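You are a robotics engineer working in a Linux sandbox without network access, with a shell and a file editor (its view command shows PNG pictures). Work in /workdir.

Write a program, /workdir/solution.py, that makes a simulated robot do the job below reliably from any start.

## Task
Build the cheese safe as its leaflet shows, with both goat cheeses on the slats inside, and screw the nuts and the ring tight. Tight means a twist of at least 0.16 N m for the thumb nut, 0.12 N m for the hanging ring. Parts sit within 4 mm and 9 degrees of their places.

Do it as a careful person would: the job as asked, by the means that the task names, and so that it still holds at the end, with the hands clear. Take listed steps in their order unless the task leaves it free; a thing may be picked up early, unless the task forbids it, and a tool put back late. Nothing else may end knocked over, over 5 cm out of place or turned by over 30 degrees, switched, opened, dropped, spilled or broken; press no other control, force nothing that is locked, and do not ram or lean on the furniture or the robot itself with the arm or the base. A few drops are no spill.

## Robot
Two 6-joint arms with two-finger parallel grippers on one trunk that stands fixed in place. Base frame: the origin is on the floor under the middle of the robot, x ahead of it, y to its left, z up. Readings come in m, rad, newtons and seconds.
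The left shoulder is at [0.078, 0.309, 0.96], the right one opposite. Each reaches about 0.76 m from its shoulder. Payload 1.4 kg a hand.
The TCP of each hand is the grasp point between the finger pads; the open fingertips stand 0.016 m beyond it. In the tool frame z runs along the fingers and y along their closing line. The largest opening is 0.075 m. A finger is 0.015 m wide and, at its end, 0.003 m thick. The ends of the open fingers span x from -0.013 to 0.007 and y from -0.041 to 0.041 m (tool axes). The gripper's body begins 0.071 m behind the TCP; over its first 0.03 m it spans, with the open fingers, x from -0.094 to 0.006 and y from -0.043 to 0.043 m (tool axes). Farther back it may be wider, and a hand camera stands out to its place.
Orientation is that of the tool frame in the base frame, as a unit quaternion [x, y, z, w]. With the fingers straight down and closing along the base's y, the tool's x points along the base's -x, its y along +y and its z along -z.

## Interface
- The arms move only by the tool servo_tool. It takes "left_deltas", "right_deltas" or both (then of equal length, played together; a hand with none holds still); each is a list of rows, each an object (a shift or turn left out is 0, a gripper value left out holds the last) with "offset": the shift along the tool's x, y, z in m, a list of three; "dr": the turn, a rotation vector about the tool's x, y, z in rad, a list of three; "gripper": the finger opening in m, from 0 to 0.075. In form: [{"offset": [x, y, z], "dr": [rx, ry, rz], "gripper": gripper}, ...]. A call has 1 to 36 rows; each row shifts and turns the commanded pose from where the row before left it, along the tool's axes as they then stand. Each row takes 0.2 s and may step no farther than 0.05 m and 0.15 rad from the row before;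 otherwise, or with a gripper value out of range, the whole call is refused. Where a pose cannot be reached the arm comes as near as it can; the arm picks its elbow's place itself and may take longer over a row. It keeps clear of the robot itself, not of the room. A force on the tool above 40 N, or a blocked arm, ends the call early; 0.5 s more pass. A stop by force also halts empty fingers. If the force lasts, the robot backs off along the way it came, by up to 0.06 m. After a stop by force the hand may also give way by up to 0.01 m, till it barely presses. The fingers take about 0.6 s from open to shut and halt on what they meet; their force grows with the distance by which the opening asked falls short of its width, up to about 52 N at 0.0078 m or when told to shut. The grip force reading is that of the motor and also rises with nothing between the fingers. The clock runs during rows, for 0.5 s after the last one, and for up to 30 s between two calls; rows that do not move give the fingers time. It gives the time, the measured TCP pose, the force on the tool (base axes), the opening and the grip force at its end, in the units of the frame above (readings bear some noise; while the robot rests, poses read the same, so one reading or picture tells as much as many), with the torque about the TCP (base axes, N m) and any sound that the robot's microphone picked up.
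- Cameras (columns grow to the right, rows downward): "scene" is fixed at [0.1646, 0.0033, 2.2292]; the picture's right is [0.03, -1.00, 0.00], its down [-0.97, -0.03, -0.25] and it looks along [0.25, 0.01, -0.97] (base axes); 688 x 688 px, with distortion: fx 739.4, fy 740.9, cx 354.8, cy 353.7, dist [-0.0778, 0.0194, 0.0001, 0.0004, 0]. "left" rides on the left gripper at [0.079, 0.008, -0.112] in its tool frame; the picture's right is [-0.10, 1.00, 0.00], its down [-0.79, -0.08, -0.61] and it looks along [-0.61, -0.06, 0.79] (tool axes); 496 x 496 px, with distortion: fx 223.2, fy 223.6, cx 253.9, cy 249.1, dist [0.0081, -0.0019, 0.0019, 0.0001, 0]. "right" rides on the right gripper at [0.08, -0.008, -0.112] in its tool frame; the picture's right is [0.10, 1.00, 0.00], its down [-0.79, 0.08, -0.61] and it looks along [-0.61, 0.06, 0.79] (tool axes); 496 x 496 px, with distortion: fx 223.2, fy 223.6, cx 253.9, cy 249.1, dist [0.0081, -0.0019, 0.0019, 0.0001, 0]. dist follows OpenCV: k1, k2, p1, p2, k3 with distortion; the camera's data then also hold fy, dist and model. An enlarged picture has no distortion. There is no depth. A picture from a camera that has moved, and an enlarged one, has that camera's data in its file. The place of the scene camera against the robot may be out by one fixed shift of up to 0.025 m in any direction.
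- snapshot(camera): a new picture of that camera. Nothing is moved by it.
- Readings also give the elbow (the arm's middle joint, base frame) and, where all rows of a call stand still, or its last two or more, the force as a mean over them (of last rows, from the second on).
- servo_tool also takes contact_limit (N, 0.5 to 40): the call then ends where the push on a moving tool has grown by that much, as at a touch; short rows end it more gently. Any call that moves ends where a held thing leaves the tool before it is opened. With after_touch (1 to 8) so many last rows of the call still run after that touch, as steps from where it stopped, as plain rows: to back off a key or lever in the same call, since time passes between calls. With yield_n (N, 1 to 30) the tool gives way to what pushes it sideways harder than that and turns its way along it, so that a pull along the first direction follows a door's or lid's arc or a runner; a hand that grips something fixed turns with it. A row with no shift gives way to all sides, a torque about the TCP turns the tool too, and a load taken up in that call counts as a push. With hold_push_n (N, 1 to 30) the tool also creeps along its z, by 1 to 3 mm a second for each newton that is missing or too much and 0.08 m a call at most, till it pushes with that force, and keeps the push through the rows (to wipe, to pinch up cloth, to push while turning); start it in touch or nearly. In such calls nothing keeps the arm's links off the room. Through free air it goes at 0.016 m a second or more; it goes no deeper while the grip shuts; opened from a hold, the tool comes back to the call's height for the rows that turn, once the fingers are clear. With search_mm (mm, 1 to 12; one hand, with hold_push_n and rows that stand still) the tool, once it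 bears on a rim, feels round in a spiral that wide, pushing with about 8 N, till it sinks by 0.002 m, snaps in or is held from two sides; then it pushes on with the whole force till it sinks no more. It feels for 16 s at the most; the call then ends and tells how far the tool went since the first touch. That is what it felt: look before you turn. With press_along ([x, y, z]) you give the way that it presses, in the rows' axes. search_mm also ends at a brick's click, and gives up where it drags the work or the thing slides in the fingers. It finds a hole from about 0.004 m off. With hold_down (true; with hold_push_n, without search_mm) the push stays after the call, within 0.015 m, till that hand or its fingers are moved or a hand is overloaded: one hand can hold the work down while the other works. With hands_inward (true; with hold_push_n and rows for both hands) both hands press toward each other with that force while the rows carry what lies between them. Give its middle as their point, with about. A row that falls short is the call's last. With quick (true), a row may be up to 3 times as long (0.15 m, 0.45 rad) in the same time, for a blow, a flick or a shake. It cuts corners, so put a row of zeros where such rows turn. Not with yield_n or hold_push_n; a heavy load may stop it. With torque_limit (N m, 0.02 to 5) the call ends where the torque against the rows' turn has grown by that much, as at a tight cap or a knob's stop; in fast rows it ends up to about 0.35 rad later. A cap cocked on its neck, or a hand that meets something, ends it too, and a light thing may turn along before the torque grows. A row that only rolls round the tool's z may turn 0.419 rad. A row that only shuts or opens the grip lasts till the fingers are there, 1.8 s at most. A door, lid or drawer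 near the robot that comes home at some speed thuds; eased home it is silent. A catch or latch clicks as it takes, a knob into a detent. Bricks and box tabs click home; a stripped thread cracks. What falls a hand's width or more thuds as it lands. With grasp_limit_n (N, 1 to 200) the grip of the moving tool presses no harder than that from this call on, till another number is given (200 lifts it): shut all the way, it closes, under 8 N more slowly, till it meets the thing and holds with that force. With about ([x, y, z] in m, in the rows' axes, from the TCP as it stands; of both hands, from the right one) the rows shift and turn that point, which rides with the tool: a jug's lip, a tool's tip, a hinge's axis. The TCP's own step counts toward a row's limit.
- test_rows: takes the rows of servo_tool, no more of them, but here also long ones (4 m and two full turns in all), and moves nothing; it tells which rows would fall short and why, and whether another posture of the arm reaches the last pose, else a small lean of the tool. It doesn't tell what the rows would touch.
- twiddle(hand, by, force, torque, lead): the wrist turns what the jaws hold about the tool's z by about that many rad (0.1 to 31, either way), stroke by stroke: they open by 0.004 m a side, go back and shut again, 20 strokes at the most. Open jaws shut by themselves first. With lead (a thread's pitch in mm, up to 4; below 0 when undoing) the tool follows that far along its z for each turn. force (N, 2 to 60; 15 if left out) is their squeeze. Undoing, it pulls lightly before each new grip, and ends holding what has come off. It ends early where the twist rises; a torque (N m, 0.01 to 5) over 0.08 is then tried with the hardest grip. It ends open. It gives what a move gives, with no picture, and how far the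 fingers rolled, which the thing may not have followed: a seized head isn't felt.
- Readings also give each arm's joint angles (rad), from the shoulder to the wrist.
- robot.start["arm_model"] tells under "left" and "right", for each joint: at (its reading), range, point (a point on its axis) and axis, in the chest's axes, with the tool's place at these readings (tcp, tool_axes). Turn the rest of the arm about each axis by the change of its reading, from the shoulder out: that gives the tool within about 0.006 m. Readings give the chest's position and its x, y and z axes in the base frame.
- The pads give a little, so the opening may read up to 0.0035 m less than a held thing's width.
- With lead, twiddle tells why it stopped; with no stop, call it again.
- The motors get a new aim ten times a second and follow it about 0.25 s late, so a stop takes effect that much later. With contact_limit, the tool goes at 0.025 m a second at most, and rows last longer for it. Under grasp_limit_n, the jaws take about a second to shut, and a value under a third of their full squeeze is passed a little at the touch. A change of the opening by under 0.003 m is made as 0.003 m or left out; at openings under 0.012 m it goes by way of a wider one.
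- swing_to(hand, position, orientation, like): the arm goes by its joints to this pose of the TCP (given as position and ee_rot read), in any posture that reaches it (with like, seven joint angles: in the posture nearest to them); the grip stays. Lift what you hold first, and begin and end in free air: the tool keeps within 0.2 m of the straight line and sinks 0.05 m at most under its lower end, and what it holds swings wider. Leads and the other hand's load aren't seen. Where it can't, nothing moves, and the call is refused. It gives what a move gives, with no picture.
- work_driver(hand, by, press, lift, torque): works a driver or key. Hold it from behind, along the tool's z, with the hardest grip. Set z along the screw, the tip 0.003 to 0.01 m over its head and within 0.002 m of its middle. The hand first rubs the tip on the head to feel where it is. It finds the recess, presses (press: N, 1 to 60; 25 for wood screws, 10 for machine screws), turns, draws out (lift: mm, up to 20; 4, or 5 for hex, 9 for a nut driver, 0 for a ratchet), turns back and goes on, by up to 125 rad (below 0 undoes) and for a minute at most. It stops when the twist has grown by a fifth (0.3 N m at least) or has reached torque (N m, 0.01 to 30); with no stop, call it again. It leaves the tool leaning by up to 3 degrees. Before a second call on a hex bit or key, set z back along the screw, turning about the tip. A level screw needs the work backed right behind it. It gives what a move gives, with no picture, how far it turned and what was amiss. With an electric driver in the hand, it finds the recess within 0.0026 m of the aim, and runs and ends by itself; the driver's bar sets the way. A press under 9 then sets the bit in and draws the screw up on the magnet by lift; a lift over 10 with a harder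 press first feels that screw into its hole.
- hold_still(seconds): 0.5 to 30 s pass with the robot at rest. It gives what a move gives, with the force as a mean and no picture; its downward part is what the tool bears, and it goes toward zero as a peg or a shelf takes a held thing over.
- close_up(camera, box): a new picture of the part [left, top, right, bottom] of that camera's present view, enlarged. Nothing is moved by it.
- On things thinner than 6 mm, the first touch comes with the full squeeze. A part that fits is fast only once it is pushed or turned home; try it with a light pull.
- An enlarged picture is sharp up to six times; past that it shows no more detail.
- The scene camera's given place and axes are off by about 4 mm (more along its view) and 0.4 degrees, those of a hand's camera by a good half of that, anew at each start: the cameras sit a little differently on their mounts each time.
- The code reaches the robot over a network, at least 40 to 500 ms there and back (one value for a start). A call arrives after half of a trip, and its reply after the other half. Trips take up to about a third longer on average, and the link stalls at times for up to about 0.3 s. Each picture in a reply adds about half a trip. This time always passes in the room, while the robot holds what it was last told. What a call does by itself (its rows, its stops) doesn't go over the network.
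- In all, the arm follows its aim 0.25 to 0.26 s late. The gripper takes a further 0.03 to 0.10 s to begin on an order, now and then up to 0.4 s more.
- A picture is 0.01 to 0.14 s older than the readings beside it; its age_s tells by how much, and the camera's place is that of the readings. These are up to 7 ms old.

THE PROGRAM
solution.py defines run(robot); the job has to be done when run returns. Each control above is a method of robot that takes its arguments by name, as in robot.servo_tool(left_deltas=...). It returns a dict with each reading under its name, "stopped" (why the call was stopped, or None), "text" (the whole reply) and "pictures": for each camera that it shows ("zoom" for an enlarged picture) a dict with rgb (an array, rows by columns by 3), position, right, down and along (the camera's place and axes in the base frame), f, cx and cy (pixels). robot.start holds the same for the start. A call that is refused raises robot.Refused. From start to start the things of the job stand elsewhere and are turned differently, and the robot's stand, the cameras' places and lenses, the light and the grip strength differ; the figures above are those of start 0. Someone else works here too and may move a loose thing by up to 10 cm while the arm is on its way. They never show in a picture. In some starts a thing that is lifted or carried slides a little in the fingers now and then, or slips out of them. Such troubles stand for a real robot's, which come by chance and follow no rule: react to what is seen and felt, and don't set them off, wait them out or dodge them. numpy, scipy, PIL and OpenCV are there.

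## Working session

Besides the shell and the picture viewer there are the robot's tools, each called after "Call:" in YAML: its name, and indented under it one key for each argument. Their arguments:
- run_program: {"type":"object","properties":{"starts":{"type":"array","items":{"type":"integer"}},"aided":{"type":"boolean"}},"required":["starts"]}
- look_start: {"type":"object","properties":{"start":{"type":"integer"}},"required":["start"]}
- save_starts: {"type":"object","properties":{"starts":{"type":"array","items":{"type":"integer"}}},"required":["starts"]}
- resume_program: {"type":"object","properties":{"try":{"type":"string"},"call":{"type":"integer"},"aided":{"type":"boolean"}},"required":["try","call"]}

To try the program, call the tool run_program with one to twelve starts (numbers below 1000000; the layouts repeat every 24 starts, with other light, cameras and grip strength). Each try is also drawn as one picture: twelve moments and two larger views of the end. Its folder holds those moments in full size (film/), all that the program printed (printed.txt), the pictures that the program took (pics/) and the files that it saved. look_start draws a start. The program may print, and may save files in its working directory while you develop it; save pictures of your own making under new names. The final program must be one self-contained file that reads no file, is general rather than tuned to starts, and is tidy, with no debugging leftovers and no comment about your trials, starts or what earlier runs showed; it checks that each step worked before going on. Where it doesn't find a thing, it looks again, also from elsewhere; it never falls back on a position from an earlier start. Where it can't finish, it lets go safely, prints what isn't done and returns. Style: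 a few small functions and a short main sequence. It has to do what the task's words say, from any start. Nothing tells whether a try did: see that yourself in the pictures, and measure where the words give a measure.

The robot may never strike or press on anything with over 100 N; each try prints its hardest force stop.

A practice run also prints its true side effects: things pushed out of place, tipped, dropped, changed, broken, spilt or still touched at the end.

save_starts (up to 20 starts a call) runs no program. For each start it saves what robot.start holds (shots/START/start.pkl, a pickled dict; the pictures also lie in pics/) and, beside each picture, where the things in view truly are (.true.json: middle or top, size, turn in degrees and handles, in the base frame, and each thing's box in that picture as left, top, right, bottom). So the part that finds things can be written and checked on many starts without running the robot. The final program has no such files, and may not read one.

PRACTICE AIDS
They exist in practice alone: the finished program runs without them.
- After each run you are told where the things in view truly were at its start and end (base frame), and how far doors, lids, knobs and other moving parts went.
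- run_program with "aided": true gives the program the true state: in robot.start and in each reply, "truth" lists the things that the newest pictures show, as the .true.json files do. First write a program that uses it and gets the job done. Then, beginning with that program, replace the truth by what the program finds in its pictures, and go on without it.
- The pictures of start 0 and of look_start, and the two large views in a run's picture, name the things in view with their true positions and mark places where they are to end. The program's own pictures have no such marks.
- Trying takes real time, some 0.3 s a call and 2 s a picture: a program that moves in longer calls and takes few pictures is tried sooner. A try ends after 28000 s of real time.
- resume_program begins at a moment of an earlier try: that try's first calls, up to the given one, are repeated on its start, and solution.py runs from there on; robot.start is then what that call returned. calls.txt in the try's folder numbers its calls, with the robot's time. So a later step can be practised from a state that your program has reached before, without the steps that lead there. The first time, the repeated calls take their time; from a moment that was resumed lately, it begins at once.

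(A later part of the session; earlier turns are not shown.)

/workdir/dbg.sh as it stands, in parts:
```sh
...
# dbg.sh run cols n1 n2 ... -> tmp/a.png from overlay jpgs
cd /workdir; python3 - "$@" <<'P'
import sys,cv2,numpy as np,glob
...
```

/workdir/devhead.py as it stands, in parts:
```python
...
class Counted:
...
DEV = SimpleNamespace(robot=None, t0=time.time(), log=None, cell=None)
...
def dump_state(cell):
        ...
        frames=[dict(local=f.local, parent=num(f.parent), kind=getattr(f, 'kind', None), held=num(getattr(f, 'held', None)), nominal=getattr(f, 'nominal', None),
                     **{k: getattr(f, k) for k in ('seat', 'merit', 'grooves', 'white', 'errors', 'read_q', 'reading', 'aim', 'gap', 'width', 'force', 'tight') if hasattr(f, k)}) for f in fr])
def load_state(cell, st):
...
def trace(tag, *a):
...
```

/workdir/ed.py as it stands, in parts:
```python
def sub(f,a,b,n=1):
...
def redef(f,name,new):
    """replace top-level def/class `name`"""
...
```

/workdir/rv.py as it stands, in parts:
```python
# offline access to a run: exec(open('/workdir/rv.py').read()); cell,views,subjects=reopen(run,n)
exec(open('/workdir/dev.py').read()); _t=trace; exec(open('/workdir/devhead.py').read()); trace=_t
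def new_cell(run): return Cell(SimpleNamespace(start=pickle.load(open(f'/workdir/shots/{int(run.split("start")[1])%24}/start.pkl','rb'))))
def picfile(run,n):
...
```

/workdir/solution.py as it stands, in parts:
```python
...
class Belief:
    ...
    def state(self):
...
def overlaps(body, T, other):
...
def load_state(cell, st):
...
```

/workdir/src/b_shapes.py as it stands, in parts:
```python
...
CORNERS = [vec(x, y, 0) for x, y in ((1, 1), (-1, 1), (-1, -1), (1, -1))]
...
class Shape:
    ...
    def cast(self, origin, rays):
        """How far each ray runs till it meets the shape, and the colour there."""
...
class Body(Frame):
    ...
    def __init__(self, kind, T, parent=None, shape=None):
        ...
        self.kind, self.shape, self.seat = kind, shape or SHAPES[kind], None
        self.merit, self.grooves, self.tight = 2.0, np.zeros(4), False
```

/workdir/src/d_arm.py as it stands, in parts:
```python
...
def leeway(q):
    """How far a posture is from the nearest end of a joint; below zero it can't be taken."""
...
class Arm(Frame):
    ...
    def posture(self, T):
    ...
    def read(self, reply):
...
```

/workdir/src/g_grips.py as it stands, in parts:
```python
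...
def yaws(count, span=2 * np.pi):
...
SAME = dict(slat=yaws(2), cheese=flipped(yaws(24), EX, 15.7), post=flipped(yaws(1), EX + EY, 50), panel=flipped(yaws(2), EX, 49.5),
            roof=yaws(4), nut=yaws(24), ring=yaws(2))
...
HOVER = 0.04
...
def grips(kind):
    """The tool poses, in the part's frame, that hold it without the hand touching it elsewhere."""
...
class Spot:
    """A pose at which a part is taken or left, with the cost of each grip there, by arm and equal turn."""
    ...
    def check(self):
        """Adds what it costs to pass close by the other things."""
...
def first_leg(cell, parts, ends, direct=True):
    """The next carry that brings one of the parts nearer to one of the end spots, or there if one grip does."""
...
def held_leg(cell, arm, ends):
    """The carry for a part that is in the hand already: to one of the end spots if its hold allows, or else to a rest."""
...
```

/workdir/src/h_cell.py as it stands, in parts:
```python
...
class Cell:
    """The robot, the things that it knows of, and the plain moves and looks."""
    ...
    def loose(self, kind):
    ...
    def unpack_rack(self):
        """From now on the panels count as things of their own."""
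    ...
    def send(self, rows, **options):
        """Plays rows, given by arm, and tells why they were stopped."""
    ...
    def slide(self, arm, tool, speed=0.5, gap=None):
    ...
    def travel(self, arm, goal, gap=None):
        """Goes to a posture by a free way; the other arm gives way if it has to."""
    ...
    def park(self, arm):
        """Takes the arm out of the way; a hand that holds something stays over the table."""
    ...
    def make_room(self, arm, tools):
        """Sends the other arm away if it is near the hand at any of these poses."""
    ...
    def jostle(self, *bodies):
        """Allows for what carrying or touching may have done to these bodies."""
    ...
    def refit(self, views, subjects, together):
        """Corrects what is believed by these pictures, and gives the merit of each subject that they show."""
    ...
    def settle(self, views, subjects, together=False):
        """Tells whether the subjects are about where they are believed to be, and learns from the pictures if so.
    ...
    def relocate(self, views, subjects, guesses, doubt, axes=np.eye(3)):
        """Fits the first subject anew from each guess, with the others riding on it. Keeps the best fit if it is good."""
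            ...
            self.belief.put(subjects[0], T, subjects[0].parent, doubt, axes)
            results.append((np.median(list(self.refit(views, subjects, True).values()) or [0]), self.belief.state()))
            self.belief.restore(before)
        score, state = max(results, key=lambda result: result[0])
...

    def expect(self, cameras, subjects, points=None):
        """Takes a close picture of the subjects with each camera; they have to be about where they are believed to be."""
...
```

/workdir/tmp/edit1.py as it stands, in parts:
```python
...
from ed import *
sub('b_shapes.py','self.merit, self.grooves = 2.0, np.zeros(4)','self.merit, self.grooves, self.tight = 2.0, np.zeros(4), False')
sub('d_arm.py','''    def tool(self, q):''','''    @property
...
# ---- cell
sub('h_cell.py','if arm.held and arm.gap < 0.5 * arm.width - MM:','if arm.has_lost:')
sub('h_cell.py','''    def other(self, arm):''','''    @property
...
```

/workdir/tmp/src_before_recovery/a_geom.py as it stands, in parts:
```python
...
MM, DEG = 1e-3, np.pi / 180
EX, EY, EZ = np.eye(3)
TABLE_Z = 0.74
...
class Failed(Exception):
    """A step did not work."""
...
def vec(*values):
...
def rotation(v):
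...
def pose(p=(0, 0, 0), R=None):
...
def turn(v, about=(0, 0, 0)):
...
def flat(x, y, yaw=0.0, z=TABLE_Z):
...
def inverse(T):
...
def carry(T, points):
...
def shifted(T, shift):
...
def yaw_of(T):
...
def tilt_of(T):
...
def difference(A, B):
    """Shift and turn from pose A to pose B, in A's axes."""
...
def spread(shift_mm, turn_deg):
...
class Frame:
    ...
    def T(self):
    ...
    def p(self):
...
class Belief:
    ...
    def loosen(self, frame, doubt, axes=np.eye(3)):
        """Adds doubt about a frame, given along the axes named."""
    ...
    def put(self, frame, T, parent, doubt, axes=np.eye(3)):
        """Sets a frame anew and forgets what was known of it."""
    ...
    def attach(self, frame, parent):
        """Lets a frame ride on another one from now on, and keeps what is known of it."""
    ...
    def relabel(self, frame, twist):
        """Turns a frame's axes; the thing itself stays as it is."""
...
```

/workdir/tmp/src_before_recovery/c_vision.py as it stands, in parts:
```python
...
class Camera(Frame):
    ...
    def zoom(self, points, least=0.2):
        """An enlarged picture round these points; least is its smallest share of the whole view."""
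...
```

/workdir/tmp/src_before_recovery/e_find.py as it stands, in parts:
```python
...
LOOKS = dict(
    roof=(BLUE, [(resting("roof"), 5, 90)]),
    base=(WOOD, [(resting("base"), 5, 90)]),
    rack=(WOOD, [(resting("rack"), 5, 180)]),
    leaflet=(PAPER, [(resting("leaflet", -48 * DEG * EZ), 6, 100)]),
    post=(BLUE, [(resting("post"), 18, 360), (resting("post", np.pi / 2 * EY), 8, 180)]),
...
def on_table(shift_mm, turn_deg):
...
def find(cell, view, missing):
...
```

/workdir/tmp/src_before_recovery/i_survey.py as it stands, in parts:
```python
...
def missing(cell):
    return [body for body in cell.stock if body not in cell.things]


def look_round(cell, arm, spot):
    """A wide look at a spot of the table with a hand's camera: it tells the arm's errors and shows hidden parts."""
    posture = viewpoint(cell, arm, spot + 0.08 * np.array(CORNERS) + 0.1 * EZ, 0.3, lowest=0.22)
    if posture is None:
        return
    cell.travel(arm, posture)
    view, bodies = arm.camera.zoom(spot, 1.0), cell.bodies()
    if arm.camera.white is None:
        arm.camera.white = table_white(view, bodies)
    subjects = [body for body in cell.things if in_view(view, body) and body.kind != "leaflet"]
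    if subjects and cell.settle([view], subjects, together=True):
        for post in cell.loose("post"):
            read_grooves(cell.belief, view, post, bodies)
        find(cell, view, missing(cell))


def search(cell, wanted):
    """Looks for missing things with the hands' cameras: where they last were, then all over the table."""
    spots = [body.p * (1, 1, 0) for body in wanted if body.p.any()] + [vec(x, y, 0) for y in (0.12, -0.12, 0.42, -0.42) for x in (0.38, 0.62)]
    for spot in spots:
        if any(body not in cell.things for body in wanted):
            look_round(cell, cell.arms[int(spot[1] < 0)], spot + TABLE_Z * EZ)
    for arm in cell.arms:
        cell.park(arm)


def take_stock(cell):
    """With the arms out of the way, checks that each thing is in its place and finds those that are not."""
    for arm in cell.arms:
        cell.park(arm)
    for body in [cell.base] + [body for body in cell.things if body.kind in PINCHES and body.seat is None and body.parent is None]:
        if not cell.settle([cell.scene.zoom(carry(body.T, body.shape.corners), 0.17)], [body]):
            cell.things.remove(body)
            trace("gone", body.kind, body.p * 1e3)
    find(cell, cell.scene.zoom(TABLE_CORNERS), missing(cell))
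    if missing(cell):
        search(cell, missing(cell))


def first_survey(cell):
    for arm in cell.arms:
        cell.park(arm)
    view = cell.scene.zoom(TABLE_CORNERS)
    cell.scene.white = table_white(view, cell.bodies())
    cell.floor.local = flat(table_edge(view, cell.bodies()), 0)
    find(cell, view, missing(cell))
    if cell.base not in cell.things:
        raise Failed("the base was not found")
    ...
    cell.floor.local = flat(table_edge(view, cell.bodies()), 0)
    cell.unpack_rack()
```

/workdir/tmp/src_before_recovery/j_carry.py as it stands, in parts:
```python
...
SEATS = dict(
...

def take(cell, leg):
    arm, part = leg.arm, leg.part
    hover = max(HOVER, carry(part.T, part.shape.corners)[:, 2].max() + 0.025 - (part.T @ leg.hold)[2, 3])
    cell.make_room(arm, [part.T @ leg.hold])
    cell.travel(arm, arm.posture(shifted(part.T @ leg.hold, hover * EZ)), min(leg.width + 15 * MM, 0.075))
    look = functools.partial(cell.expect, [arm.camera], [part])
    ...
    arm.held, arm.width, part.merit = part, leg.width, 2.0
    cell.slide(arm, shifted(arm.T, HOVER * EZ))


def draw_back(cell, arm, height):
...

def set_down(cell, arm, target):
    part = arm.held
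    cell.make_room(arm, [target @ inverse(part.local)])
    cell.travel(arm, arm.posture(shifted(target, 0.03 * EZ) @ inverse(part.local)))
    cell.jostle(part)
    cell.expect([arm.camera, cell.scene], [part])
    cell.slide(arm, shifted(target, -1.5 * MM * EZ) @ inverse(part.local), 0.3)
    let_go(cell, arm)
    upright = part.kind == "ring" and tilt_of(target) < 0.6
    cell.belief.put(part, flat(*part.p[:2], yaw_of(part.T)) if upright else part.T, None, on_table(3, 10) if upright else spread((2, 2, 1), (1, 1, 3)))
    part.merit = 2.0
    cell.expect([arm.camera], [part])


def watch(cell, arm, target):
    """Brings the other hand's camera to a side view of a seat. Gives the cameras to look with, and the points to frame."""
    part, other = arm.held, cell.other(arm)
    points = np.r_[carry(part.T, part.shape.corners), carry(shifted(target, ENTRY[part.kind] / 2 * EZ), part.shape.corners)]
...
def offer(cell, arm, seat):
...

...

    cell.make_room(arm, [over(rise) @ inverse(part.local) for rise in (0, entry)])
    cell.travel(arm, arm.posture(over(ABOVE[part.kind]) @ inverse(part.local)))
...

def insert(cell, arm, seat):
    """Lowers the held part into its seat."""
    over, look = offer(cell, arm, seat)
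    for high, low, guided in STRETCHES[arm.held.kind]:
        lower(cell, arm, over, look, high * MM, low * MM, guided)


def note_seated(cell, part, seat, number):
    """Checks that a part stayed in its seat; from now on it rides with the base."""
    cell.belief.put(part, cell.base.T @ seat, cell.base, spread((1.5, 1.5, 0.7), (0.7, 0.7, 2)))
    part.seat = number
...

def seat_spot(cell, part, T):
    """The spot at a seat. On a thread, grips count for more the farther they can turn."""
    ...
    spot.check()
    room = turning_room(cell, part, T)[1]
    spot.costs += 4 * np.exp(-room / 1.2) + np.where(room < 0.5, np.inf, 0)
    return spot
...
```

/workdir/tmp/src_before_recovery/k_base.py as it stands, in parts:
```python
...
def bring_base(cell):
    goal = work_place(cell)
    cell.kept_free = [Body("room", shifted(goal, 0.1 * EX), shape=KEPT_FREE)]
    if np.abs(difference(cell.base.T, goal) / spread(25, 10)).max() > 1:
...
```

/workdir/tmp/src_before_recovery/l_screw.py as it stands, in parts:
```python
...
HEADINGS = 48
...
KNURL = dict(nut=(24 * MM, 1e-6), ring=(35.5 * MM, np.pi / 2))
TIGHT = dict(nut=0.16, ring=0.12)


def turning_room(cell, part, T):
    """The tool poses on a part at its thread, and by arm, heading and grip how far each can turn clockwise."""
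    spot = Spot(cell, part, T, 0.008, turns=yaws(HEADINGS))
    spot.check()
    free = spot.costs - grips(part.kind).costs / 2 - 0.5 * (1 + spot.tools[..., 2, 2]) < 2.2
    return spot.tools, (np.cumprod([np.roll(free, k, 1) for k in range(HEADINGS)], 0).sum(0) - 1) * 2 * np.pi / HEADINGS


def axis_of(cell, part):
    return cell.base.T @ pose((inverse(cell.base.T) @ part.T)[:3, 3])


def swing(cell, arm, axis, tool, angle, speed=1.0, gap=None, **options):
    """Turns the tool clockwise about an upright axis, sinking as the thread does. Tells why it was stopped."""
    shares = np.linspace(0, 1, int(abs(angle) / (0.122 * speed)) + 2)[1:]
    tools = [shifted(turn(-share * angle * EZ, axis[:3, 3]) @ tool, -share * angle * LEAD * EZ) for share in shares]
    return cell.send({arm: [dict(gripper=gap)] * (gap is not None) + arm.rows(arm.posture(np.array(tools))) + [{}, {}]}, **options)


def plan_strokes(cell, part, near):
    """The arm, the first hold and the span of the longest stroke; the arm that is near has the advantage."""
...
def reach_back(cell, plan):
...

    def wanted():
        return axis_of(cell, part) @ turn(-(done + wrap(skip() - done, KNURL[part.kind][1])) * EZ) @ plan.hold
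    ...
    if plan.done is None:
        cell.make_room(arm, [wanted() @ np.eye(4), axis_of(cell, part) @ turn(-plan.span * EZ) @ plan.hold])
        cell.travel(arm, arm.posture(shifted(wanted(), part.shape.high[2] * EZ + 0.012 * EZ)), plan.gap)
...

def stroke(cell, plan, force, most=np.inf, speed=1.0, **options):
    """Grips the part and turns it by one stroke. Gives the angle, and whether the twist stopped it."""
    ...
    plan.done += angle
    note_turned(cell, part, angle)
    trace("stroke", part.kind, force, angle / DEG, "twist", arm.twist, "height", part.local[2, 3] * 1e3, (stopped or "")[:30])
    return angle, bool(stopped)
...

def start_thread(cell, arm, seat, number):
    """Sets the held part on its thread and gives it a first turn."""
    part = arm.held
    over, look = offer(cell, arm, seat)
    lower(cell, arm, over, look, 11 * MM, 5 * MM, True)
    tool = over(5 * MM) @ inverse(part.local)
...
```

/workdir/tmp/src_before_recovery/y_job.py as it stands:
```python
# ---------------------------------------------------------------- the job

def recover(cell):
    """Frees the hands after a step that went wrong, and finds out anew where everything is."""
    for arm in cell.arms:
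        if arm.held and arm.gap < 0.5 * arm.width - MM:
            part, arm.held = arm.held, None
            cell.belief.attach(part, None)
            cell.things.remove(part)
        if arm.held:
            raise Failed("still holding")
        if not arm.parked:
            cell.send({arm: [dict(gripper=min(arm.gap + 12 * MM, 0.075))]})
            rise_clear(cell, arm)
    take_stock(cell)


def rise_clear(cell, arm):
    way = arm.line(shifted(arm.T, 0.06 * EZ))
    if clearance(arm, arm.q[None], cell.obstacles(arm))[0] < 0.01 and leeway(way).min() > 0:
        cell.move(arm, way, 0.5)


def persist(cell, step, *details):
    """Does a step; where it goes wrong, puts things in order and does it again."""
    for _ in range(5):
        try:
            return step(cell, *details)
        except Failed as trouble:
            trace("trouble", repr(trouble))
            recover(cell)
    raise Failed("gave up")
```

```bash
cd /workdir; cat > tmp/edit2.py <<'EOF'
import sys; sys.path.insert(0,'/workdir')
from ed import *
# ---- carry
sub('j_carry.py','''def take(cell, leg):''','''def lift_of(cell, part):
    """How far a part has to go straight up to be free of the safe, or of the table."""
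    if np.abs(carry(inverse(cell.base.T), part.p)[:2]).max() > 0.1:
        return HOVER
    return max(0.01, TABLE_Z + SEATS[part.kind][0][2, 3] + ABOVE[part.kind] - carry(part.T, part.shape.corners)[:, 2].min())


def take(cell, leg):''')
sub('j_carry.py','''    cell.make_room(arm, [part.T @ leg.hold])
''','''    arm.errand = part.T @ leg.hold
    cell.make_room(arm, [arm.errand])
''')
sub('j_carry.py','''    cell.slide(arm, shifted(arm.T, HOVER * EZ))

''','''    draw_back(cell, arm, lift_of(cell, part))

''')
redef('j_carry.py','set_down','''
def set_down(cell, arm, target):
    part, arm.errand = arm.held, target @ inverse(arm.held.local)
    look = functools.partial(cell.expect, [arm.camera, cell.scene], [part])
    cell.make_room(arm, [arm.errand])
    cell.travel(arm, arm.posture(shifted(arm.errand, 0.03 * EZ)))
    cell.jostle(part)
    look()
    if part.kind == "panel":
        lower(cell, arm, lambda rise: shifted(target, rise * EZ), look, 0.02, 0.008, True)
    cell.slide(arm, shifted(target, -1.5 * MM * EZ) @ inverse(part.local), 0.3)
    let_go(cell, arm)
    upright = part.kind == "ring" and tilt_of(target) < 0.6
    cell.belief.put(part, flat(*part.p[:2], yaw_of(part.T)) if upright else part.T, None, on_table(3, 10) if upright else spread((2, 2, 1), (1, 1, 3)))
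    part.merit = 2.0
    cell.expect([arm.camera], [part])
''')
sub('j_carry.py','''    cell.make_room(arm, [over(rise) @''','''    arm.errand = over(0) @ inverse(part.local)
    cell.make_room(arm, [over(rise) @''')
redef('j_carry.py','insert','''
def insert(cell, arm, seat):
    """Lowers the held part into its seat and lets it go."""
    part = arm.held
    over, look = offer(cell, arm, seat)
    for high, low, guided in STRETCHES[part.kind]:
        lower(cell, arm, over, look, high * MM, low * MM, guided)
    let_go(cell, arm)
    cell.belief.put(part, over(0), cell.base, spread((1.5, 1.5, 0.7), (0.7, 0.7, 2)))
''')
redef('j_carry.py','note_seated','''
def seat_of(cell, part):
    """The number of the seat in which a part sits, or on whose thread it stands; None if there is none."""
    for number, seat in enumerate(SEATS[part.kind]):
        for same in SAME[part.kind]:
            off = difference(cell.base.T @ seat, part.T @ same)
            if part.kind in KNURL:
                off[2], off[5] = max(off[2] - 6 * MM, 0), 0
            if np.linalg.norm(off[:3]) < 3.5 * MM and np.linalg.norm(off[3:]) < 8 * DEG:
                return number
    return None


def note_seated(cell, part):
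    """Tells whether a part is in a seat; if so, it rides with the base from now on."""
    part.seat = seat_of(cell, part)
    cell.belief.attach(part, None if part.seat is None else cell.base)
    return part.seat is not None
''')
sub('j_carry.py','''    room = turning_room(cell, part, T)[1]
''','''    room = turning_room(cell, part, T)[1]
''')
s=open('/workdir/src/j_carry.py').read(); i=s.index('def seat_spot'); open('/workdir/src/j_carry.py','w').write(s[:i])
# ---- screw
sub('l_screw.py','''TIGHT = dict(nut=0.16, ring=0.12)
''','''# The twist at which a stroke ends (N m), and the squeeze under which the pads slip on a nut at about that twist (N).
TIGHT, SLIPPING_GRIP = 0.3, 40
''')
redef('l_screw.py','turning_room','''
def turning_room(cell, part, T):
    """The spot of a part on its thread, and by arm, heading and grip how far the tool can turn clockwise there."""
    spot = Spot(cell, part, T, 0.008, turns=yaws(HEADINGS))
    spot.check()
    free = spot.costs - spot.dislike < 2.2
    return spot, (np.cumprod([np.roll(free, k, 1) for k in range(HEADINGS)], 0).sum(0) - 1) * 2 * np.pi / HEADINGS


def seat_spot(cell, part, T):
    """The spot at a seat. On a thread, grips count for more the farther they can turn."""
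    if part.kind not in KNURL:
        return Spot(cell, part, T, ABOVE[part.kind])
    spot = Spot(cell, part, T, ABOVE[part.kind], turns=yaws(HEADINGS))
    spot.check()
    room = turning_room(cell, part, T)[1]
    spot.costs += 4 * np.exp(-room / 1.2) + np.where(room < 0.5, np.inf, 0)
    return spot
''')
redef('l_screw.py','plan_strokes','''
def plan_strokes(cell, part):
    """The arm, the first hold and the span of the longest stroke; an arm that is near has the advantage."""
    axis, (width, period) = axis_of(cell, part), KNURL[part.kind]
    spot, room = turning_room(cell, part, axis)
    near = np.array([np.linalg.norm(arm.p - part.p) < 0.07 for arm in cell.arms])[:, None, None]
    worth = np.minimum(room, 3.6) + 0.01 * room - 0.6 * spot.dislike + 0.5 * near
    usable = np.isclose(spot.grips.widths, width) & (room > period + 0.3)
    if not usable.any():
        raise Failed(f"no room to turn the {part.kind}")
    number, heading, grip = np.unravel_index(np.where(usable, worth, -np.inf).argmax(), room.shape)
    arm, tool = cell.arms[number], spot.tools[heading, grip]
    arm.errand = tool
    trace("strokes", arm.name, room[number, heading, grip] / DEG, "pitch", np.arccos(min(1, -tool[2, 2])) / DEG)
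    return SimpleNamespace(part=part, arm=arm, hold=inverse(axis) @ tool, span=room[number, heading, grip], gap=width + 13 * MM, done=None)
''')
sub('l_screw.py','wanted() @ np.eye(4)','wanted()')
sub('l_screw.py','''def stroke(cell, plan, force, most=np.inf, speed=1.0, **options):''','''def stroke(cell, plan, force, speed, most=np.inf, **options):''')
redef('l_screw.py','note_turned','''
def height_of(part):
    """How far a part on its thread stands over its seat."""
    return part.local[2, 3] - SEATS[part.kind][part.seat][2, 3]


def note_turned(cell, part, angle):
    sink = np.clip(height_of(part), 0, max(angle, 0) * LEAD)
    cell.belief.relabel(part, pose(-sink * EZ, rotation(-angle * EZ)))
    cell.belief.loosen(part, spread((0.15, 0.15, 0.4), (0.2, 0.2, 3)))
    part.turns += angle / (2 * np.pi)
''')
sub('b_shapes.py','self.merit, self.grooves, self.tight = 2.0, np.zeros(4), False','self.merit, self.grooves, self.turns, self.tight = 2.0, np.zeros(4), 0.0, False')
sub('l_screw.py','"height", part.local[2, 3] * 1e3,','"height", height_of(part) * 1e3, "turns", part.turns,')
redef('l_screw.py','start_thread','''
def start_thread(cell, arm, seat):
    """Sets the held part on its thread, gives it a first turn and lets it go."""
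    part = arm.held
    over, look = offer(cell, arm, seat)
    lower(cell, arm, over, look, 11 * MM, 5 * MM, True)
    tool = over(5 * MM) @ inverse(part.local)
    way = arm.posture(np.array([turn(-angle * EZ, over(0)[:3, 3]) @ tool for angle in np.arange(0, 3.6, 0.1)]))
    others = [body for body in cell.things if body is not part] + [cell.chest]
    free = (leeway(way) > 0.08) & (clearance(arm, way, others, arm.hand.shape) > MM)
    cell.make_room(arm, np.r_[[tool], arm.tool(way[free])])
    angle = 0.1 * max(np.cumprod(free).sum() - 1, 0)
    swing(cell, arm, over(0), tool, angle)
    trace("started", angle / DEG)
    let_go(cell, arm)
    cell.belief.put(part, over(6 * MM) @ turn(-angle * EZ), cell.base, spread((0.7, 0.7, 1), (1, 1, 4)))
    part.turns = angle / (2 * np.pi)


def screw_down(cell, part):
    """Runs a part down its thread with a light grip, then turns it with the hardest one till the twist stops it twice."""
    plan, stops, most = plan_strokes(cell, part), 0, part.turns + 9
    for _ in range(70):
        hard = stops or height_of(part) < 2.4 * MM or part.turns > 4.6
        angle, stopped = stroke(cell, plan, *((200, 0.6) if hard else (10, 1.0)), torque_limit=TIGHT)
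        stops = (stops + 1 if angle < 12 * DEG else 1) if stopped else 0
        part.tight = stops >= 2 and height_of(part) < 2.8 * MM
        if part.tight or stops > 4 or part.turns > most:
            break
    if part.tight and part.kind == "nut":
        stroke(cell, plan, SLIPPING_GRIP, 0.4, 30 * DEG)
    open_and_rise(cell, plan.arm, part)
    if not part.tight:
        raise Failed(f"the {part.kind} does not come tight")
''')
redef('j_carry.py','let_go','''
def open_and_rise(cell, arm, part):
    """Opens the fingers a little and draws them up and away from a part."""
    cell.send({arm: [dict(gripper=min(arm.gap + 12 * MM, 0.075))]})
    draw_back(cell, arm, max(0.03, carry(part.T, part.shape.corners)[:, 2].max() + 0.03 - arm.p[2]))


def let_go(cell, arm):
    part, arm.held = arm.held, None
    cell.belief.attach(part, None)
    open_and_rise(cell, arm, part)
''')
sub('j_carry.py','''    part, arm.errand = arm.held, target @ inverse(arm.held.local)
''','''    part = arm.held
    arm.errand = target @ inverse(part.local)
''')
# ---- survey
sub('i_survey.py','''    return [body for body in cell.stock if body not in cell.things]
''','''    return [body for body in cell.stock if body not in cell.things]


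def find_safe(cell):
    """Checks that the safe stands where it stood, and looks for it round that place if it does not."""
    view = cell.scene.zoom(carry(cell.base.T, cell.base.shape.corners * 1.2), 0.17)
    if not cell.settle([view], cell.safe, together=True):
        view = cell.scene.zoom(carry(cell.base.T, cell.base.shape.corners * (2.2, 2.2, 1)))
        guesses = [shifted(cell.base.T, (x, y, 0)) for x, y in itertools.product((-0.06, 0, 0.06), repeat=2)]
        if not cell.relocate([view], cell.safe, guesses, on_table(25, 10)):
            raise Failed("the safe is not found")


def find_on_safe(cell, part):
    """Looks for a part that was last on the safe or over it: near that place, at several levels and turned about."""
    view = cell.scene.zoom(part.p + 0.09 * np.array(CORNERS), 0.17)
    below = part.p + vec(0, 0, 0.02) + 0.01 * np.array([*CORNERS, 0 * EZ])
    levels = {round(point[2] - cast(cell.things, point, -EZ[None])[0][0], 2) for point in below}
    guesses = [part.T] + [flat(*part.p[:2], yaw_of(part.T) + yaw * DEG, level) @ rest
                          for level in levels for rest, step, span in LOOKS[part.kind][1] for yaw in range(0, min(span, 180), max(step, 30))]
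    cell.things.append(part)
    if not cell.relocate([view], [part], guesses, spread((12, 12, 4), (5, 5, 12))):
        cell.things.remove(part)
''')
redef('i_survey.py','take_stock','''
def take_stock(cell):
    """With the arms out of the way, checks that each thing is in its place and finds those that are not."""
    for arm in cell.arms:
        cell.park(arm)
    find_safe(cell)
    for part in [body for body in cell.things if body.kind in SEATS and body.parent not in cell.arms and not body.tight]:
        if not cell.settle([cell.scene.zoom(carry(part.T, part.shape.corners), 0.17)], [part]):
            cell.things.remove(part)
            trace("gone", part.kind, part.p * 1e3)
    for part in missing(cell):
        if part.kind in SEATS and np.abs(carry(inverse(cell.base.T), part.p)[:2]).max() < 0.12:
            find_on_safe(cell, part)
    if missing(cell):
        find(cell, cell.scene.zoom(TABLE_CORNERS), missing(cell))
    if not any(arm.held for arm in cell.arms):
        search(cell)
    for part in cell.things:
        if part.kind in SEATS and part.parent not in cell.arms and not part.tight:
            note_seated(cell, part)
''')
redef('i_survey.py','search','''
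def search(cell):
    """Looks for missing parts with the hands' cameras: where they last were, then all over the table."""
    wanted = [body for body in missing(cell) if body.kind != "leaflet"]
    spots = [body.p * (1, 1, 0) for body in wanted if body.p.any()] + [vec(x, y, 0) for y in (0.12, -0.12, 0.42, -0.42) for x in (0.38, 0.62)]
    for spot in spots:
        if any(body not in cell.things for body in wanted):
            look_round(cell, cell.arms[int(spot[1] < 0)], spot + TABLE_Z * EZ)
    for arm in cell.arms:
        cell.park(arm)
''')
sub('i_survey.py','''    cell.unpack_rack()
''','''    search(cell)
    cell.unpack_rack()
''')
open('/workdir/src/y_job.py','w').write('''
# ---------------------------------------------------------------- the job

def advance(cell, kind):
    """One step with a part of this kind: a carry to its seat or to a better place to take it from, or screwing it down."""
    if kind in KNURL and (started := [part for part in cell.safe if part.kind == kind and not part.tight]):
        return screw_down(cell, started[0])
    holder = next((arm for arm in cell.arms if arm.held), None)
    parts = [holder.held] if holder else cell.loose(kind)
    if not parts:
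        raise Failed(f"a {kind} is not found")
    ends = [seat_spot(cell, parts[0], cell.base.T @ SEATS[kind][k]) for k in open_seats(cell, kind) if parts[0].kind == kind]
    leg = held_leg(cell, holder, ends) if holder else first_leg(cell, parts, ends)
    if leg is None:
        raise Failed(f"no way to carry a {parts[0].kind}")
    seat = inverse(cell.base.T) @ leg.target
    if not holder:
        take(cell, leg)
    if leg.goal is None:
        return set_down(cell, leg.arm, leg.target)
    (start_thread if kind in KNURL else insert)(cell, leg.arm, seat)
    cell.expect([leg.arm.camera], [leg.part, cell.base], carry(leg.part.T, leg.part.shape.corners * 1.3))
    trace("seated", kind, difference(seat, leg.part.local) / spread(1, 1))
    if not note_seated(cell, leg.part):
        raise Failed(f"the {kind} is not in its seat")


def undone(cell):
    """The kinds of parts that are still to be fitted, in the leaflet's order."""
    done = [part.kind for part in cell.safe if part.tight or part.kind not in KNURL]
    return [kind for kind in SEATS if done.count(kind) < len(SEATS[kind])]


def find_in_hand(cell, arm):
    """Finds out how a part lies between the fingers."""
    part, (_, closing, _) = arm.held, arm.T[:3, :3].T
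    points = np.r_[carry(part.T, part.shape.corners * 1.3), arm.p + 0.03 * np.array(CORNERS)]
    views = [arm.camera.zoom(points, 0.6), cell.scene.zoom(points, 0.17)]
    guesses = [turn(angle * DEG * closing, arm.p) @ part.T for angle in (0, 15, -15, 35, -35)]
    if not cell.relocate(views, [part], guesses, spread((8, 0.5, 8), (2, 8, 2)), arm.T[:3, :3]):
        raise Failed(f"the {part.kind} is not seen in the hand")


def recover(cell):
    """Frees the hands after a step that went wrong, and finds out anew where everything is."""
    for arm in cell.arms:
        arm.mishaps, arm.errand = arm.mishaps + [arm.errand] * (arm.errand is not None), None
        if arm.has_lost:
            part, arm.held = arm.held, None
            cell.belief.attach(part, None)
            cell.things.remove(part)
        if arm.held:
            draw_back(cell, arm, lift_of(cell, arm.held))
            find_in_hand(cell, arm)
        elif clearance(arm, arm.q[None], cell.things + missing(cell))[0] < 0.015:
            cell.send({arm: [dict(gripper=min(arm.gap + 12 * MM, 0.075))]})
            draw_back(cell, arm, 0.05)
    take_stock(cell)


def persist(cell, step):
    """Does a step; where it goes wrong, puts things in order and does it again."""
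    for attempt in range(8):
        try:
            if attempt:
                recover(cell)
            step(cell)
            for arm in cell.arms:
                arm.errand = None
            return
        except (Failed, cell.robot.Refused) as trouble:
            trace("trouble", repr(trouble))
            reason = trouble
    raise Failed(reason)


def next_step(cell):
    for kind in undone(cell)[:1]:
        advance(cell, kind)

''')
sub('k_base.py','''    goal = work_place(cell)
''','''    for arm in cell.arms:
        if arm.held and (leg := held_leg(cell, arm, [])):
            set_down(cell, arm, leg.target)
    goal = work_place(cell)
''')
sub('/workdir/devhead.py',"'force', 'tight')","'force', 'tight', 'turns', 'mishaps')")
EOF
python3 tmp/edit2.py
cat > m1.py <<'EOF'
def job(cell):
    while undone(cell):
        kind = undone(cell)[0]
        persist(cell, next_step); trace('step', cell, kind)
    for arm in cell.arms: cell.park(arm)
    trace('end', 'DONE')
def run(robot):
    pickle.dump(robot.start, open('start.pkl', 'wb'))
    DEV.robot = robot = Counted(robot); cell = DEV.cell = Cell(robot)
    try:
        first_survey(cell); trace('step', cell, 'surveyed', [b.kind for b in missing(cell)])
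        persist(cell, bring_base); trace('step', cell, 'base', cell.base.p * 1e3)
        job(cell)
    except Exception as e:
        trace('trouble', repr(e)); DEV.log.write(traceback.format_exc()); DEV.log.flush(); trace('end', 'FAILED')
EOF
./build.sh m1.py; cat dev.py | head -40; cat dbg.sh tw.sh; ls runs | tail -20
```

```text
built
import json, pickle, glob, sys, os, time
TRACE=[]
def trace(*a): TRACE.append(a)
for _f in sorted(glob.glob('/workdir/src/[a-y]_*.py')): exec(compile(open(_f).read(),_f,'exec'))
from PIL import Image
np.set_printoptions(precision=4,suppress=True,linewidth=160)
def loadpic(path):
    p=json.load(open(path.replace('.png','.json')))
    for k in ['position','right','down','along']: p[k]=np.array(p[k])
    p['rgb']=np.array(Image.open(path).convert('RGB'))
    return p
KIND={'grooved post':'post','gauze panel':'panel','oak slat':'slat','small goat cheese':'cheese','cheese safe roof':'roof','thumb nut':'nut'}
def truth_bodies(things):
    out=[]
    for t in things:
        k=KIND.get(t['name'])
        if k: out.append(Body(k,flat(*t['centre'][:2],t['yaw']*DEG+(np.pi/2 if k=='slat' else 0),t['foot_top_z'][0])))
    return out
def overlay(view,bodies,pairs=None,k=1,allb=None,mask=False):
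    im=cv2.resize(np.ascontiguousarray(view.rgb),None,fx=k,fy=k,interpolation=cv2.INTER_CUBIC)
    def px(u): return tuple(int(v) for v in ((u+0.5)*k-0.5)*16)
    if mask:
        o=render(view,allb or bodies,2)[3]; m=np.array([b.kind in('robot','rack') for b in (allb or bodies)]+[False])[o]
        cs=cv2.findContours(cv2.resize(m.astype(np.uint8),im.shape[:2]),cv2.RETR_LIST,cv2.CHAIN_APPROX_NONE)[0]; cv2.drawContours(im,cs,-1,(255,255,0),1)
    for b in bodies:
        if b.kind=='robot' or not len(b.shape.marks): continue
        n,pix,nor,s=visible_marks(view,b,allb or bodies)
        for u,nn in zip(pix,nor):
            t=np.array([nn[1],-nn[0]])*2/k
            cv2.line(im,px(u-t),px(u+t),(0,255,0),1,cv2.LINE_AA,4)
    return im
def sheet(ims,path,cols,size):
    rows=(len(ims)+cols-1)//cols; W=np.zeros((rows*size,cols*size,3),np.uint8)
    for i,im in enumerate(ims):
        k=size/max(im.shape[:2]); im=cv2.resize(im,None,fx=k,fy=k,interpolation=cv2.INTER_AREA)[:size,:size]
        W[(i//cols)*size:(i//cols)*size+im.shape[0],(i%cols)*size:(i%cols)*size+im.shape[1]]=im
    Image.fromarray(W).save(path)
#!/bin/bash
# dbg.sh run cols n1 n2 ... -> tmp/a.png from overlay jpgs
cd /workdir; python3 - "$@" <<'P'
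import sys,cv2,numpy as np,glob
run,cols=sys.argv[1],int(sys.argv[2]); T=[]
for n in sys.argv[3:]:
    r=run
    if ':' in n: r,n=n.split(':')
    im=cv2.imread(f'runs/{r}/dbg/{int(n.rstrip("w")):04d}{"w"*n.endswith("w")}.jpg')
    for k in range(im.shape[1]//496):
        t=im[:,k*496:k*496+496].copy(); cv2.putText(t,n,(5,22),0,.7,(0,255,255),2); T.append(t)
T+=[T[0]*0]*(-len(T)%cols)
cv2.imwrite('tmp/a.png',np.vstack([np.hstack(T[i:i+cols]) for i in range(0,len(T),cols)]))
P
#!/bin/bash
grep -E "seen|stroke|start|leg|lowered|trouble|Error|step|crack" runs/$1/log.txt | sed -E "s/'centre': //g; s/'foot_top_z'.*\]\}\]//; s/'//g; s/seen.*base \[[^]]*\]/seen/; s/ t[0-9]+ r[0-9]+//" | awk '/ seen /{$1="";$2="";printf "%s",$0;next}{printf "\n%s",$0}' | cut -c1-200
010_start23
011_start2
011_start4
011_start8
012_start2
012_start4
013_start13
013_start2
013_start4
013_start8
014_start13
014_start2
014_start4
014_start8
015_start8
016_start8
017_start8
018_start8
019_start8
020_start8
```

```bash
cd /workdir; cat > tmp/edit3.py <<'EOF'
import sys; sys.path.insert(0,'/workdir')
from ed import *
sub('j_carry.py','''            if part.kind in KNURL:
                off[2], off[5] = max(off[2] - 6 * MM, 0), 0
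''','''            off[2] = max(off[2] - 6 * MM, 0) if part.kind in KNURL else off[2]
            off[5] *= part.kind not in ("cheese", *KNURL)
''')
sub('h_cell.py','''            results.append((np.median(list(self.refit(views, subjects, True).values()) or [0]), self.belief.state()))
''','''            score = np.median(list(self.refit(views, subjects, True).values()) or [0])
            apart = not any(overlaps(subjects[0], subjects[0].T, other) for other in self.things if other not in subjects)
            results.append((score * apart, self.belief.state()))
''')
redef('i_survey.py','take_stock','''
def unfinished(cell):
    """The parts that are in no hand and belong to a step which is not done."""
    return [part for part in cell.things if part.kind in undone(cell) and part.parent not in cell.arms and not part.tight]


def take_stock(cell):
    """With the arms out of the way, checks that each thing is in its place and finds those that are not."""
    for arm in cell.arms:
        cell.park(arm)
    find_safe(cell)
    for part in unfinished(cell):
        if not cell.settle([cell.scene.zoom(carry(part.T, part.shape.corners), 0.17)], [part]):
            cell.things.remove(part)
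            trace("gone", part.kind, part.p * 1e3)
    if missing(cell):
        find(cell, cell.scene.zoom(TABLE_CORNERS), missing(cell))
    for part in missing(cell):
        if part.kind in SEATS and np.abs(carry(inverse(cell.base.T), part.p)[:2]).max() < 0.12:
            find_on_safe(cell, part)
    if not any(arm.held for arm in cell.arms):
        search(cell)
    cell.things += [part for part in missing(cell) if part.seat is not None]
    for part in unfinished(cell):
        note_seated(cell, part)
''')
sub('/workdir/rv.py','''def new_cell(run): return Cell(SimpleNamespace(start=pickle.load(open(f'/workdir/shots/{int(run.split("start")[1])%24}/start.pkl','rb'))))''',
'''def new_cell(run): return Cell(SimpleNamespace(start=pickle.load(open(run+'/start.pkl' if os.path.exists(run+'/start.pkl') else f'/workdir/shots/{int(run.split("start")[1])%24}/start.pkl','rb'))))''')
redef('../xlib.py','resumed','''
def resumed(robot, n, run):
    import glob
    run = glob.glob(f'/workdir/runs/{run}*')[0]
    start = run + '/start.pkl' if os.path.exists(run + '/start.pkl') else f'/workdir/shots/{int(run.split("start")[1]) % 24}/start.pkl'
    DEV.robot = robot = Counted(robot, n); robot.start = pickle.load(open(start, 'rb')); pickle.dump(robot.start, open('start.pkl', 'wb'))
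    cell = DEV.cell = Cell(robot); load_state(cell, pickle.load(open(glob.glob(f'{run}/dbg/step{n}.pkl') and f'{run}/dbg/step{n}.pkl' or f'{run}/dbg/trouble{n}.pkl', 'rb')))
    cell.send({arm: [{}] for arm in cell.arms}); return cell
''')
EOF
python3 tmp/edit3.py; ./build.sh m1.py; python3 -m pyflakes solution.py 2>&1 | head
```

```text
built
python3.13: No module named pyflakes
```

Call:
run_program:
  starts: [26,27,29,30]

```text
start 26: the program ran to its end; ended at 1045 s after 549 calls; force stops 0; side effects: none; picture: runs/021_start26/film.png
truly, at the start (base frame, m): grooved post middle [0.45, -0.285, 0.79], turned 41.0 degrees; gauze panel middle [0.67, -0.195, 0.793], turned 0.0 degrees; oak slat middle [0.447, 0.432, 0.746], turned -121.0 degrees; grooved post middle [0.474, -0.059, 0.79], turned 144.0 degrees; gauze panel middle [0.67, -0.245, 0.793], turned 0.0 degrees; oak slat middle [0.456, 0.32, 0.746], turned 3.0 degrees; grooved post middle [0.4, -0.257, 0.79], turned -8.0 degrees; gauze panel middle [0.67, -0.295, 0.793], turned 0.0 degrees; oak slat middle [0.603, 0.169, 0.746], turned 86.0 degrees; grooved post middle [0.434, -0.352, 0.79], turned -10.0 degrees; gauze panel middle [0.67, -0.345, 0.793], turned 0.0 degrees; oak slat middle [0.424, 0.288, 0.746], turned -1.0 degrees; small goat cheese middle [0.47, 0.175, 0.757], turned -6.0 degrees; small goat cheese middle [0.459, 0.097, 0.757], turned 80.0 degrees; cheese safe roof middle [0.662, 0.32, 0.758], turned -179.0 degrees; thumb nut middle [0.515, -0.161, 0.747], turned 16.0 degrees
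truly, at the end (base frame, m): grooved post middle [0.418, 0.081, 0.81], turned -92.0 degrees; gauze panel middle [0.67, -0.195, 0.793], turned 0.0 degrees; oak slat middle [0.494, 0.018, 0.772], turned -91.0 degrees; grooved post middle [0.569, -0.079, 0.81], turned 89.0 degrees; gauze panel middle [0.67, -0.245, 0.793], turned 0.0 degrees; oak slat middle [0.491, -0.05, 0.772], turned -92.0 degrees; grooved post middle [0.414, -0.076, 0.81], turned -1.0 degrees; gauze panel middle [0.67, -0.295, 0.793], turned 0.0 degrees; oak slat middle [0.493, 0.05, 0.772], turned 89.0 degrees; grooved post middle [0.572, 0.077, 0.81], turned 179.0 degrees; gauze panel middle [0.67, -0.345, 0.793], turned 0.0 degrees; oak slat middle [0.493, -0.017, 0.772], turned 89.0 degrees; small goat cheese middle [0.493, 0.034, 0.795], turned 62.0 degrees; small goat cheese middle [0.493, -0.032, 0.795], turned -27.0 degrees; cheese safe roof middle [0.662, 0.32, 0.758], turned -179.0 degrees; thumb nut middle [0.515, -0.161, 0.747], turned 16.0 degrees
218 t470 r288 trouble Failed('the left arm was stopped: stopped in row 5 (left hand): the held thing left the tool; the commanded pose is now the measured one')
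219 t472 r288 trouble Failed('the cheese has slipped out')
468 t963 r658 trouble Failed('no way to carry a panel')
483 t982 r675 trouble Failed('no way to carry a panel')
494 t982 r687 trouble Failed('no way to carry a panel')
505 t982 r699 trouble Failed('no way to carry a panel')
516 t982 r710 trouble Failed('no way to carry a panel')
527 t982 r721 trouble Failed('no way to carry a panel')
538 t982 r732 trouble Failed('no way to carry a panel')
549 t982 r743 trouble Failed('no way to carry a panel')
549 t982 r743 trouble Failed(Failed('no way to carry a panel'))
549 t982 r743 end FAILED

start 27: the program ran to its end; ended at 2963 s after 1223 calls; force stops 0; side effects: none; picture: runs/021_start27/film.png
truly, at the start (base frame, m): grooved post middle [0.415, -0.413, 0.79], turned 18.0 degrees; gauze panel middle [0.62, -0.295, 0.793], turned 0.0 degrees; oak slat middle [0.55, 0.415, 0.746], turned -46.0 degrees; grooved post middle [0.539, -0.491, 0.79], turned -1.0 degrees; gauze panel middle [0.62, -0.345, 0.793], turned 0.0 degrees; oak slat middle [0.413, 0.24, 0.746], turned -82.0 degrees; grooved post middle [0.532, -0.238, 0.79], turned 173.0 degrees; gauze panel middle [0.62, -0.395, 0.793], turned 0.0 degrees; oak slat middle [0.519, 0.322, 0.746], turned 96.0 degrees; grooved post middle [0.718, -0.227, 0.79], turned -4.0 degrees; gauze panel middle [0.62, -0.445, 0.793], turned 0.0 degrees; oak slat middle [0.559, 0.033, 0.746], turned 98.0 degrees; small goat cheese middle [0.416, 0.149, 0.757], turned -120.0 degrees; small goat cheese middle [0.397, -0.019, 0.757], turned -4.0 degrees; cheese safe roof middle [0.634, 0.177, 0.758], turned -90.0 degrees; thumb nut middle [0.384, 0.314, 0.747], turned -145.0 degrees
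truly, at the end (base frame, m): grooved post middle [0.525, -0.176, 0.81], turned 91.0 degrees; gauze panel middle [0.524, -0.099, 0.809], turned 91.0 degrees; oak slat middle [0.446, -0.083, 0.772], turned -89.0 degrees; grooved post middle [0.37, -0.179, 0.81], turned -1.0 degrees; gauze panel middle [0.448, -0.178, 0.809], turned 1.0 degrees; oak slat middle [0.448, -0.117, 0.772], turned -89.0 degrees; grooved post middle [0.522, -0.021, 0.81], turned -179.0 degrees; gauze panel middle [0.445, -0.023, 0.809], turned 1.0 degrees; oak slat middle [0.446, -0.05, 0.772], turned 91.0 degrees; grooved post middle [0.367, -0.024, 0.81], turned -89.0 degrees; gauze panel middle [0.369, -0.101, 0.809], turned 91.0 degrees; oak slat middle [0.448, -0.15, 0.772], turned 91.0 degrees; small goat cheese middle [0.446, -0.067, 0.795], turned -94.0 degrees; small goat cheese middle [0.447, -0.133, 0.795], turned 30.0 degrees; cheese safe roof middle [0.446, -0.099, 0.878], turned -89.0 degrees; thumb nut middle [0.367, -0.023, 0.879], turned -91.0 degrees
106 t214 r163 trouble Failed('the right arm was stopped: stopped in row 5 (right hand): the held thing left the tool; the commanded pose is now the measured one')
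107 t216 r164 trouble Failed('the cheese has slipped out')
1138 t2669 r1904 trouble Failed('the right arm does not reach that far')
1223 t2963 r2103 end DONE

start 29: the program ran to its end; ended at 742 s after 473 calls; force stops 0; side effects: none; picture: runs/021_start29/film.png
truly, at the start (base frame, m): grooved post middle [0.44, -0.133, 0.79], turned -106.0 degrees; gauze panel middle [0.67, -0.295, 0.793], turned 0.0 degrees; oak slat middle [0.565, 0.348, 0.746], turned -111.0 degrees; grooved post middle [0.53, -0.439, 0.79], turned 58.0 degrees; gauze panel middle [0.67, -0.345, 0.793], turned 0.0 degrees; oak slat middle [0.391, 0.225, 0.746], turned 8.0 degrees; grooved post middle [0.427, -0.29, 0.79], turned 17.0 degrees; gauze panel middle [0.67, -0.395, 0.793], turned 0.0 degrees; oak slat middle [0.49, 0.182, 0.746], turned 123.0 degrees; grooved post middle [0.452, -0.375, 0.79], turned 32.0 degrees; gauze panel middle [0.67, -0.445, 0.793], turned 0.0 degrees; oak slat middle [0.486, 0.068, 0.746], turned -132.0 degrees; small goat cheese middle [0.454, 0.344, 0.757], turned 75.0 degrees; small goat cheese middle [0.468, -0.025, 0.757], turned 174.0 degrees; cheese safe roof middle [0.694, 0.149, 0.758], turned -163.0 degrees; thumb nut middle [0.387, 0.094, 0.747], turned 69.0 degrees
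truly, at the end (base frame, m): grooved post middle [0.567, -0.022, 0.81], turned 180.0 degrees; gauze panel middle [0.67, -0.295, 0.793], turned 0.0 degrees; oak slat middle [0.49, -0.117, 0.772], turned -90.0 degrees; grooved post middle [0.567, -0.177, 0.81], turned 90.0 degrees; gauze panel middle [0.67, -0.345, 0.793], turned 0.0 degrees; oak slat middle [0.488, -0.051, 0.772], turned 90.0 degrees; grooved post middle [0.411, -0.023, 0.81], turned -89.0 degrees; gauze panel middle [0.67, -0.395, 0.793], turned 0.0 degrees; oak slat middle [0.491, -0.083, 0.772], turned 90.0 degrees; grooved post middle [0.411, -0.178, 0.81], turned 0.0 degrees; gauze panel middle [0.67, -0.445, 0.793], turned 0.0 degrees; oak slat middle [0.491, -0.15, 0.772], turned -90.0 degrees; small goat cheese middle [0.491, -0.065, 0.795], turned -72.0 degrees; small goat cheese middle [0.488, -0.133, 0.795], turned 152.0 degrees; cheese safe roof middle [0.694, 0.149, 0.758], turned -163.0 degrees; thumb nut middle [0.387, 0.094, 0.747], turned 69.0 degrees
392 t699 r516 trouble Failed('no way to carry a panel')
407 t715 r534 trouble Failed('no way to carry a panel')
418 t715 r545 trouble Failed('no way to carry a panel')
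429 t715 r555 trouble Failed('no way to carry a panel')
440 t715 r565 trouble Failed('no way to carry a panel')
451 t715 r575 trouble Failed('no way to carry a panel')
462 t715 r585 trouble Failed('no way to carry a panel')
473 t715 r599 trouble Failed('no way to carry a panel')
473 t715 r599 trouble Failed(Failed('no way to carry a panel'))
473 t715 r599 end FAILED

start 30: the program ran to its end; ended at 2843 s after 1429 calls; force stops 0; side effects: none; picture: runs/021_start30/film.png
truly, at the start (base frame, m): grooved post middle [0.4, -0.315, 0.79], turned 98.0 degrees; gauze panel middle [0.67, -0.295, 0.793], turned 0.0 degrees; oak slat middle [0.462, 0.31, 0.746], turned -91.0 degrees; grooved post middle [0.421, -0.437, 0.79], turned 169.0 degrees; gauze panel middle [0.67, -0.345, 0.793], turned 0.0 degrees; oak slat middle [0.455, 0.392, 0.746], turned 109.0 degrees; grooved post middle [0.562, -0.263, 0.79], turned 120.0 degrees; gauze panel middle [0.67, -0.395, 0.793], turned 0.0 degrees; oak slat middle [0.448, 0.221, 0.746], turned -91.0 degrees; grooved post middle [0.713, -0.532, 0.79], turned 167.0 degrees; gauze panel middle [0.67, -0.445, 0.793], turned 0.0 degrees; oak slat middle [0.469, 0.176, 0.746], turned -100.0 degrees; small goat cheese middle [0.433, 0.028, 0.757], turned -164.0 degrees; small goat cheese middle [0.45, -0.109, 0.757], turned 73.0 degrees; cheese safe roof middle [0.677, 0.219, 0.758], turned 117.0 degrees; thumb nut middle [0.484, -0.266, 0.747], turned 48.0 degrees
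truly, at the end (base frame, m): grooved post middle [0.41, -0.022, 0.81], turned -91.0 degrees; gauze panel middle [0.487, -0.177, 0.809], turned 0.0 degrees; oak slat middle [0.491, -0.083, 0.772], turned -90.0 degrees; grooved post middle [0.566, -0.021, 0.81], turned 179.0 degrees; gauze panel middle [0.566, -0.1, 0.809], turned 91.0 degrees; oak slat middle [0.491, -0.116, 0.772], turned 90.0 degrees; grooved post middle [0.566, -0.177, 0.81], turned 91.0 degrees; gauze panel middle [0.488, -0.022, 0.809], turned 0.0 degrees; oak slat middle [0.488, -0.15, 0.772], turned -90.0 degrees; grooved post middle [0.411, -0.178, 0.81], turned 1.0 degrees; gauze panel middle [0.41, -0.1, 0.809], turned 90.0 degrees; oak slat middle [0.49, -0.049, 0.772], turned -90.0 degrees; small goat cheese middle [0.49, -0.067, 0.795], turned -177.0 degrees; small goat cheese middle [0.487, -0.133, 0.795], turned 132.0 degrees; cheese safe roof middle [0.488, -0.098, 0.878], turned 90.0 degrees; thumb nut middle [0.567, -0.177, 0.879], turned -21.0 degrees
44 t93 r73 trouble Failed('the right arm was stopped: stopped in row 5 (right hand): the held thing left the tool; the commanded pose is now the measured one')
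45 t95 r74 trouble Failed('the cheese has slipped out')
698 t1119 r877 trouble Failed('the nut has slipped out')
1027 t1834 r1471 trouble Failed('the nut has slipped out')
1429 t2843 r2159 end DONE
```

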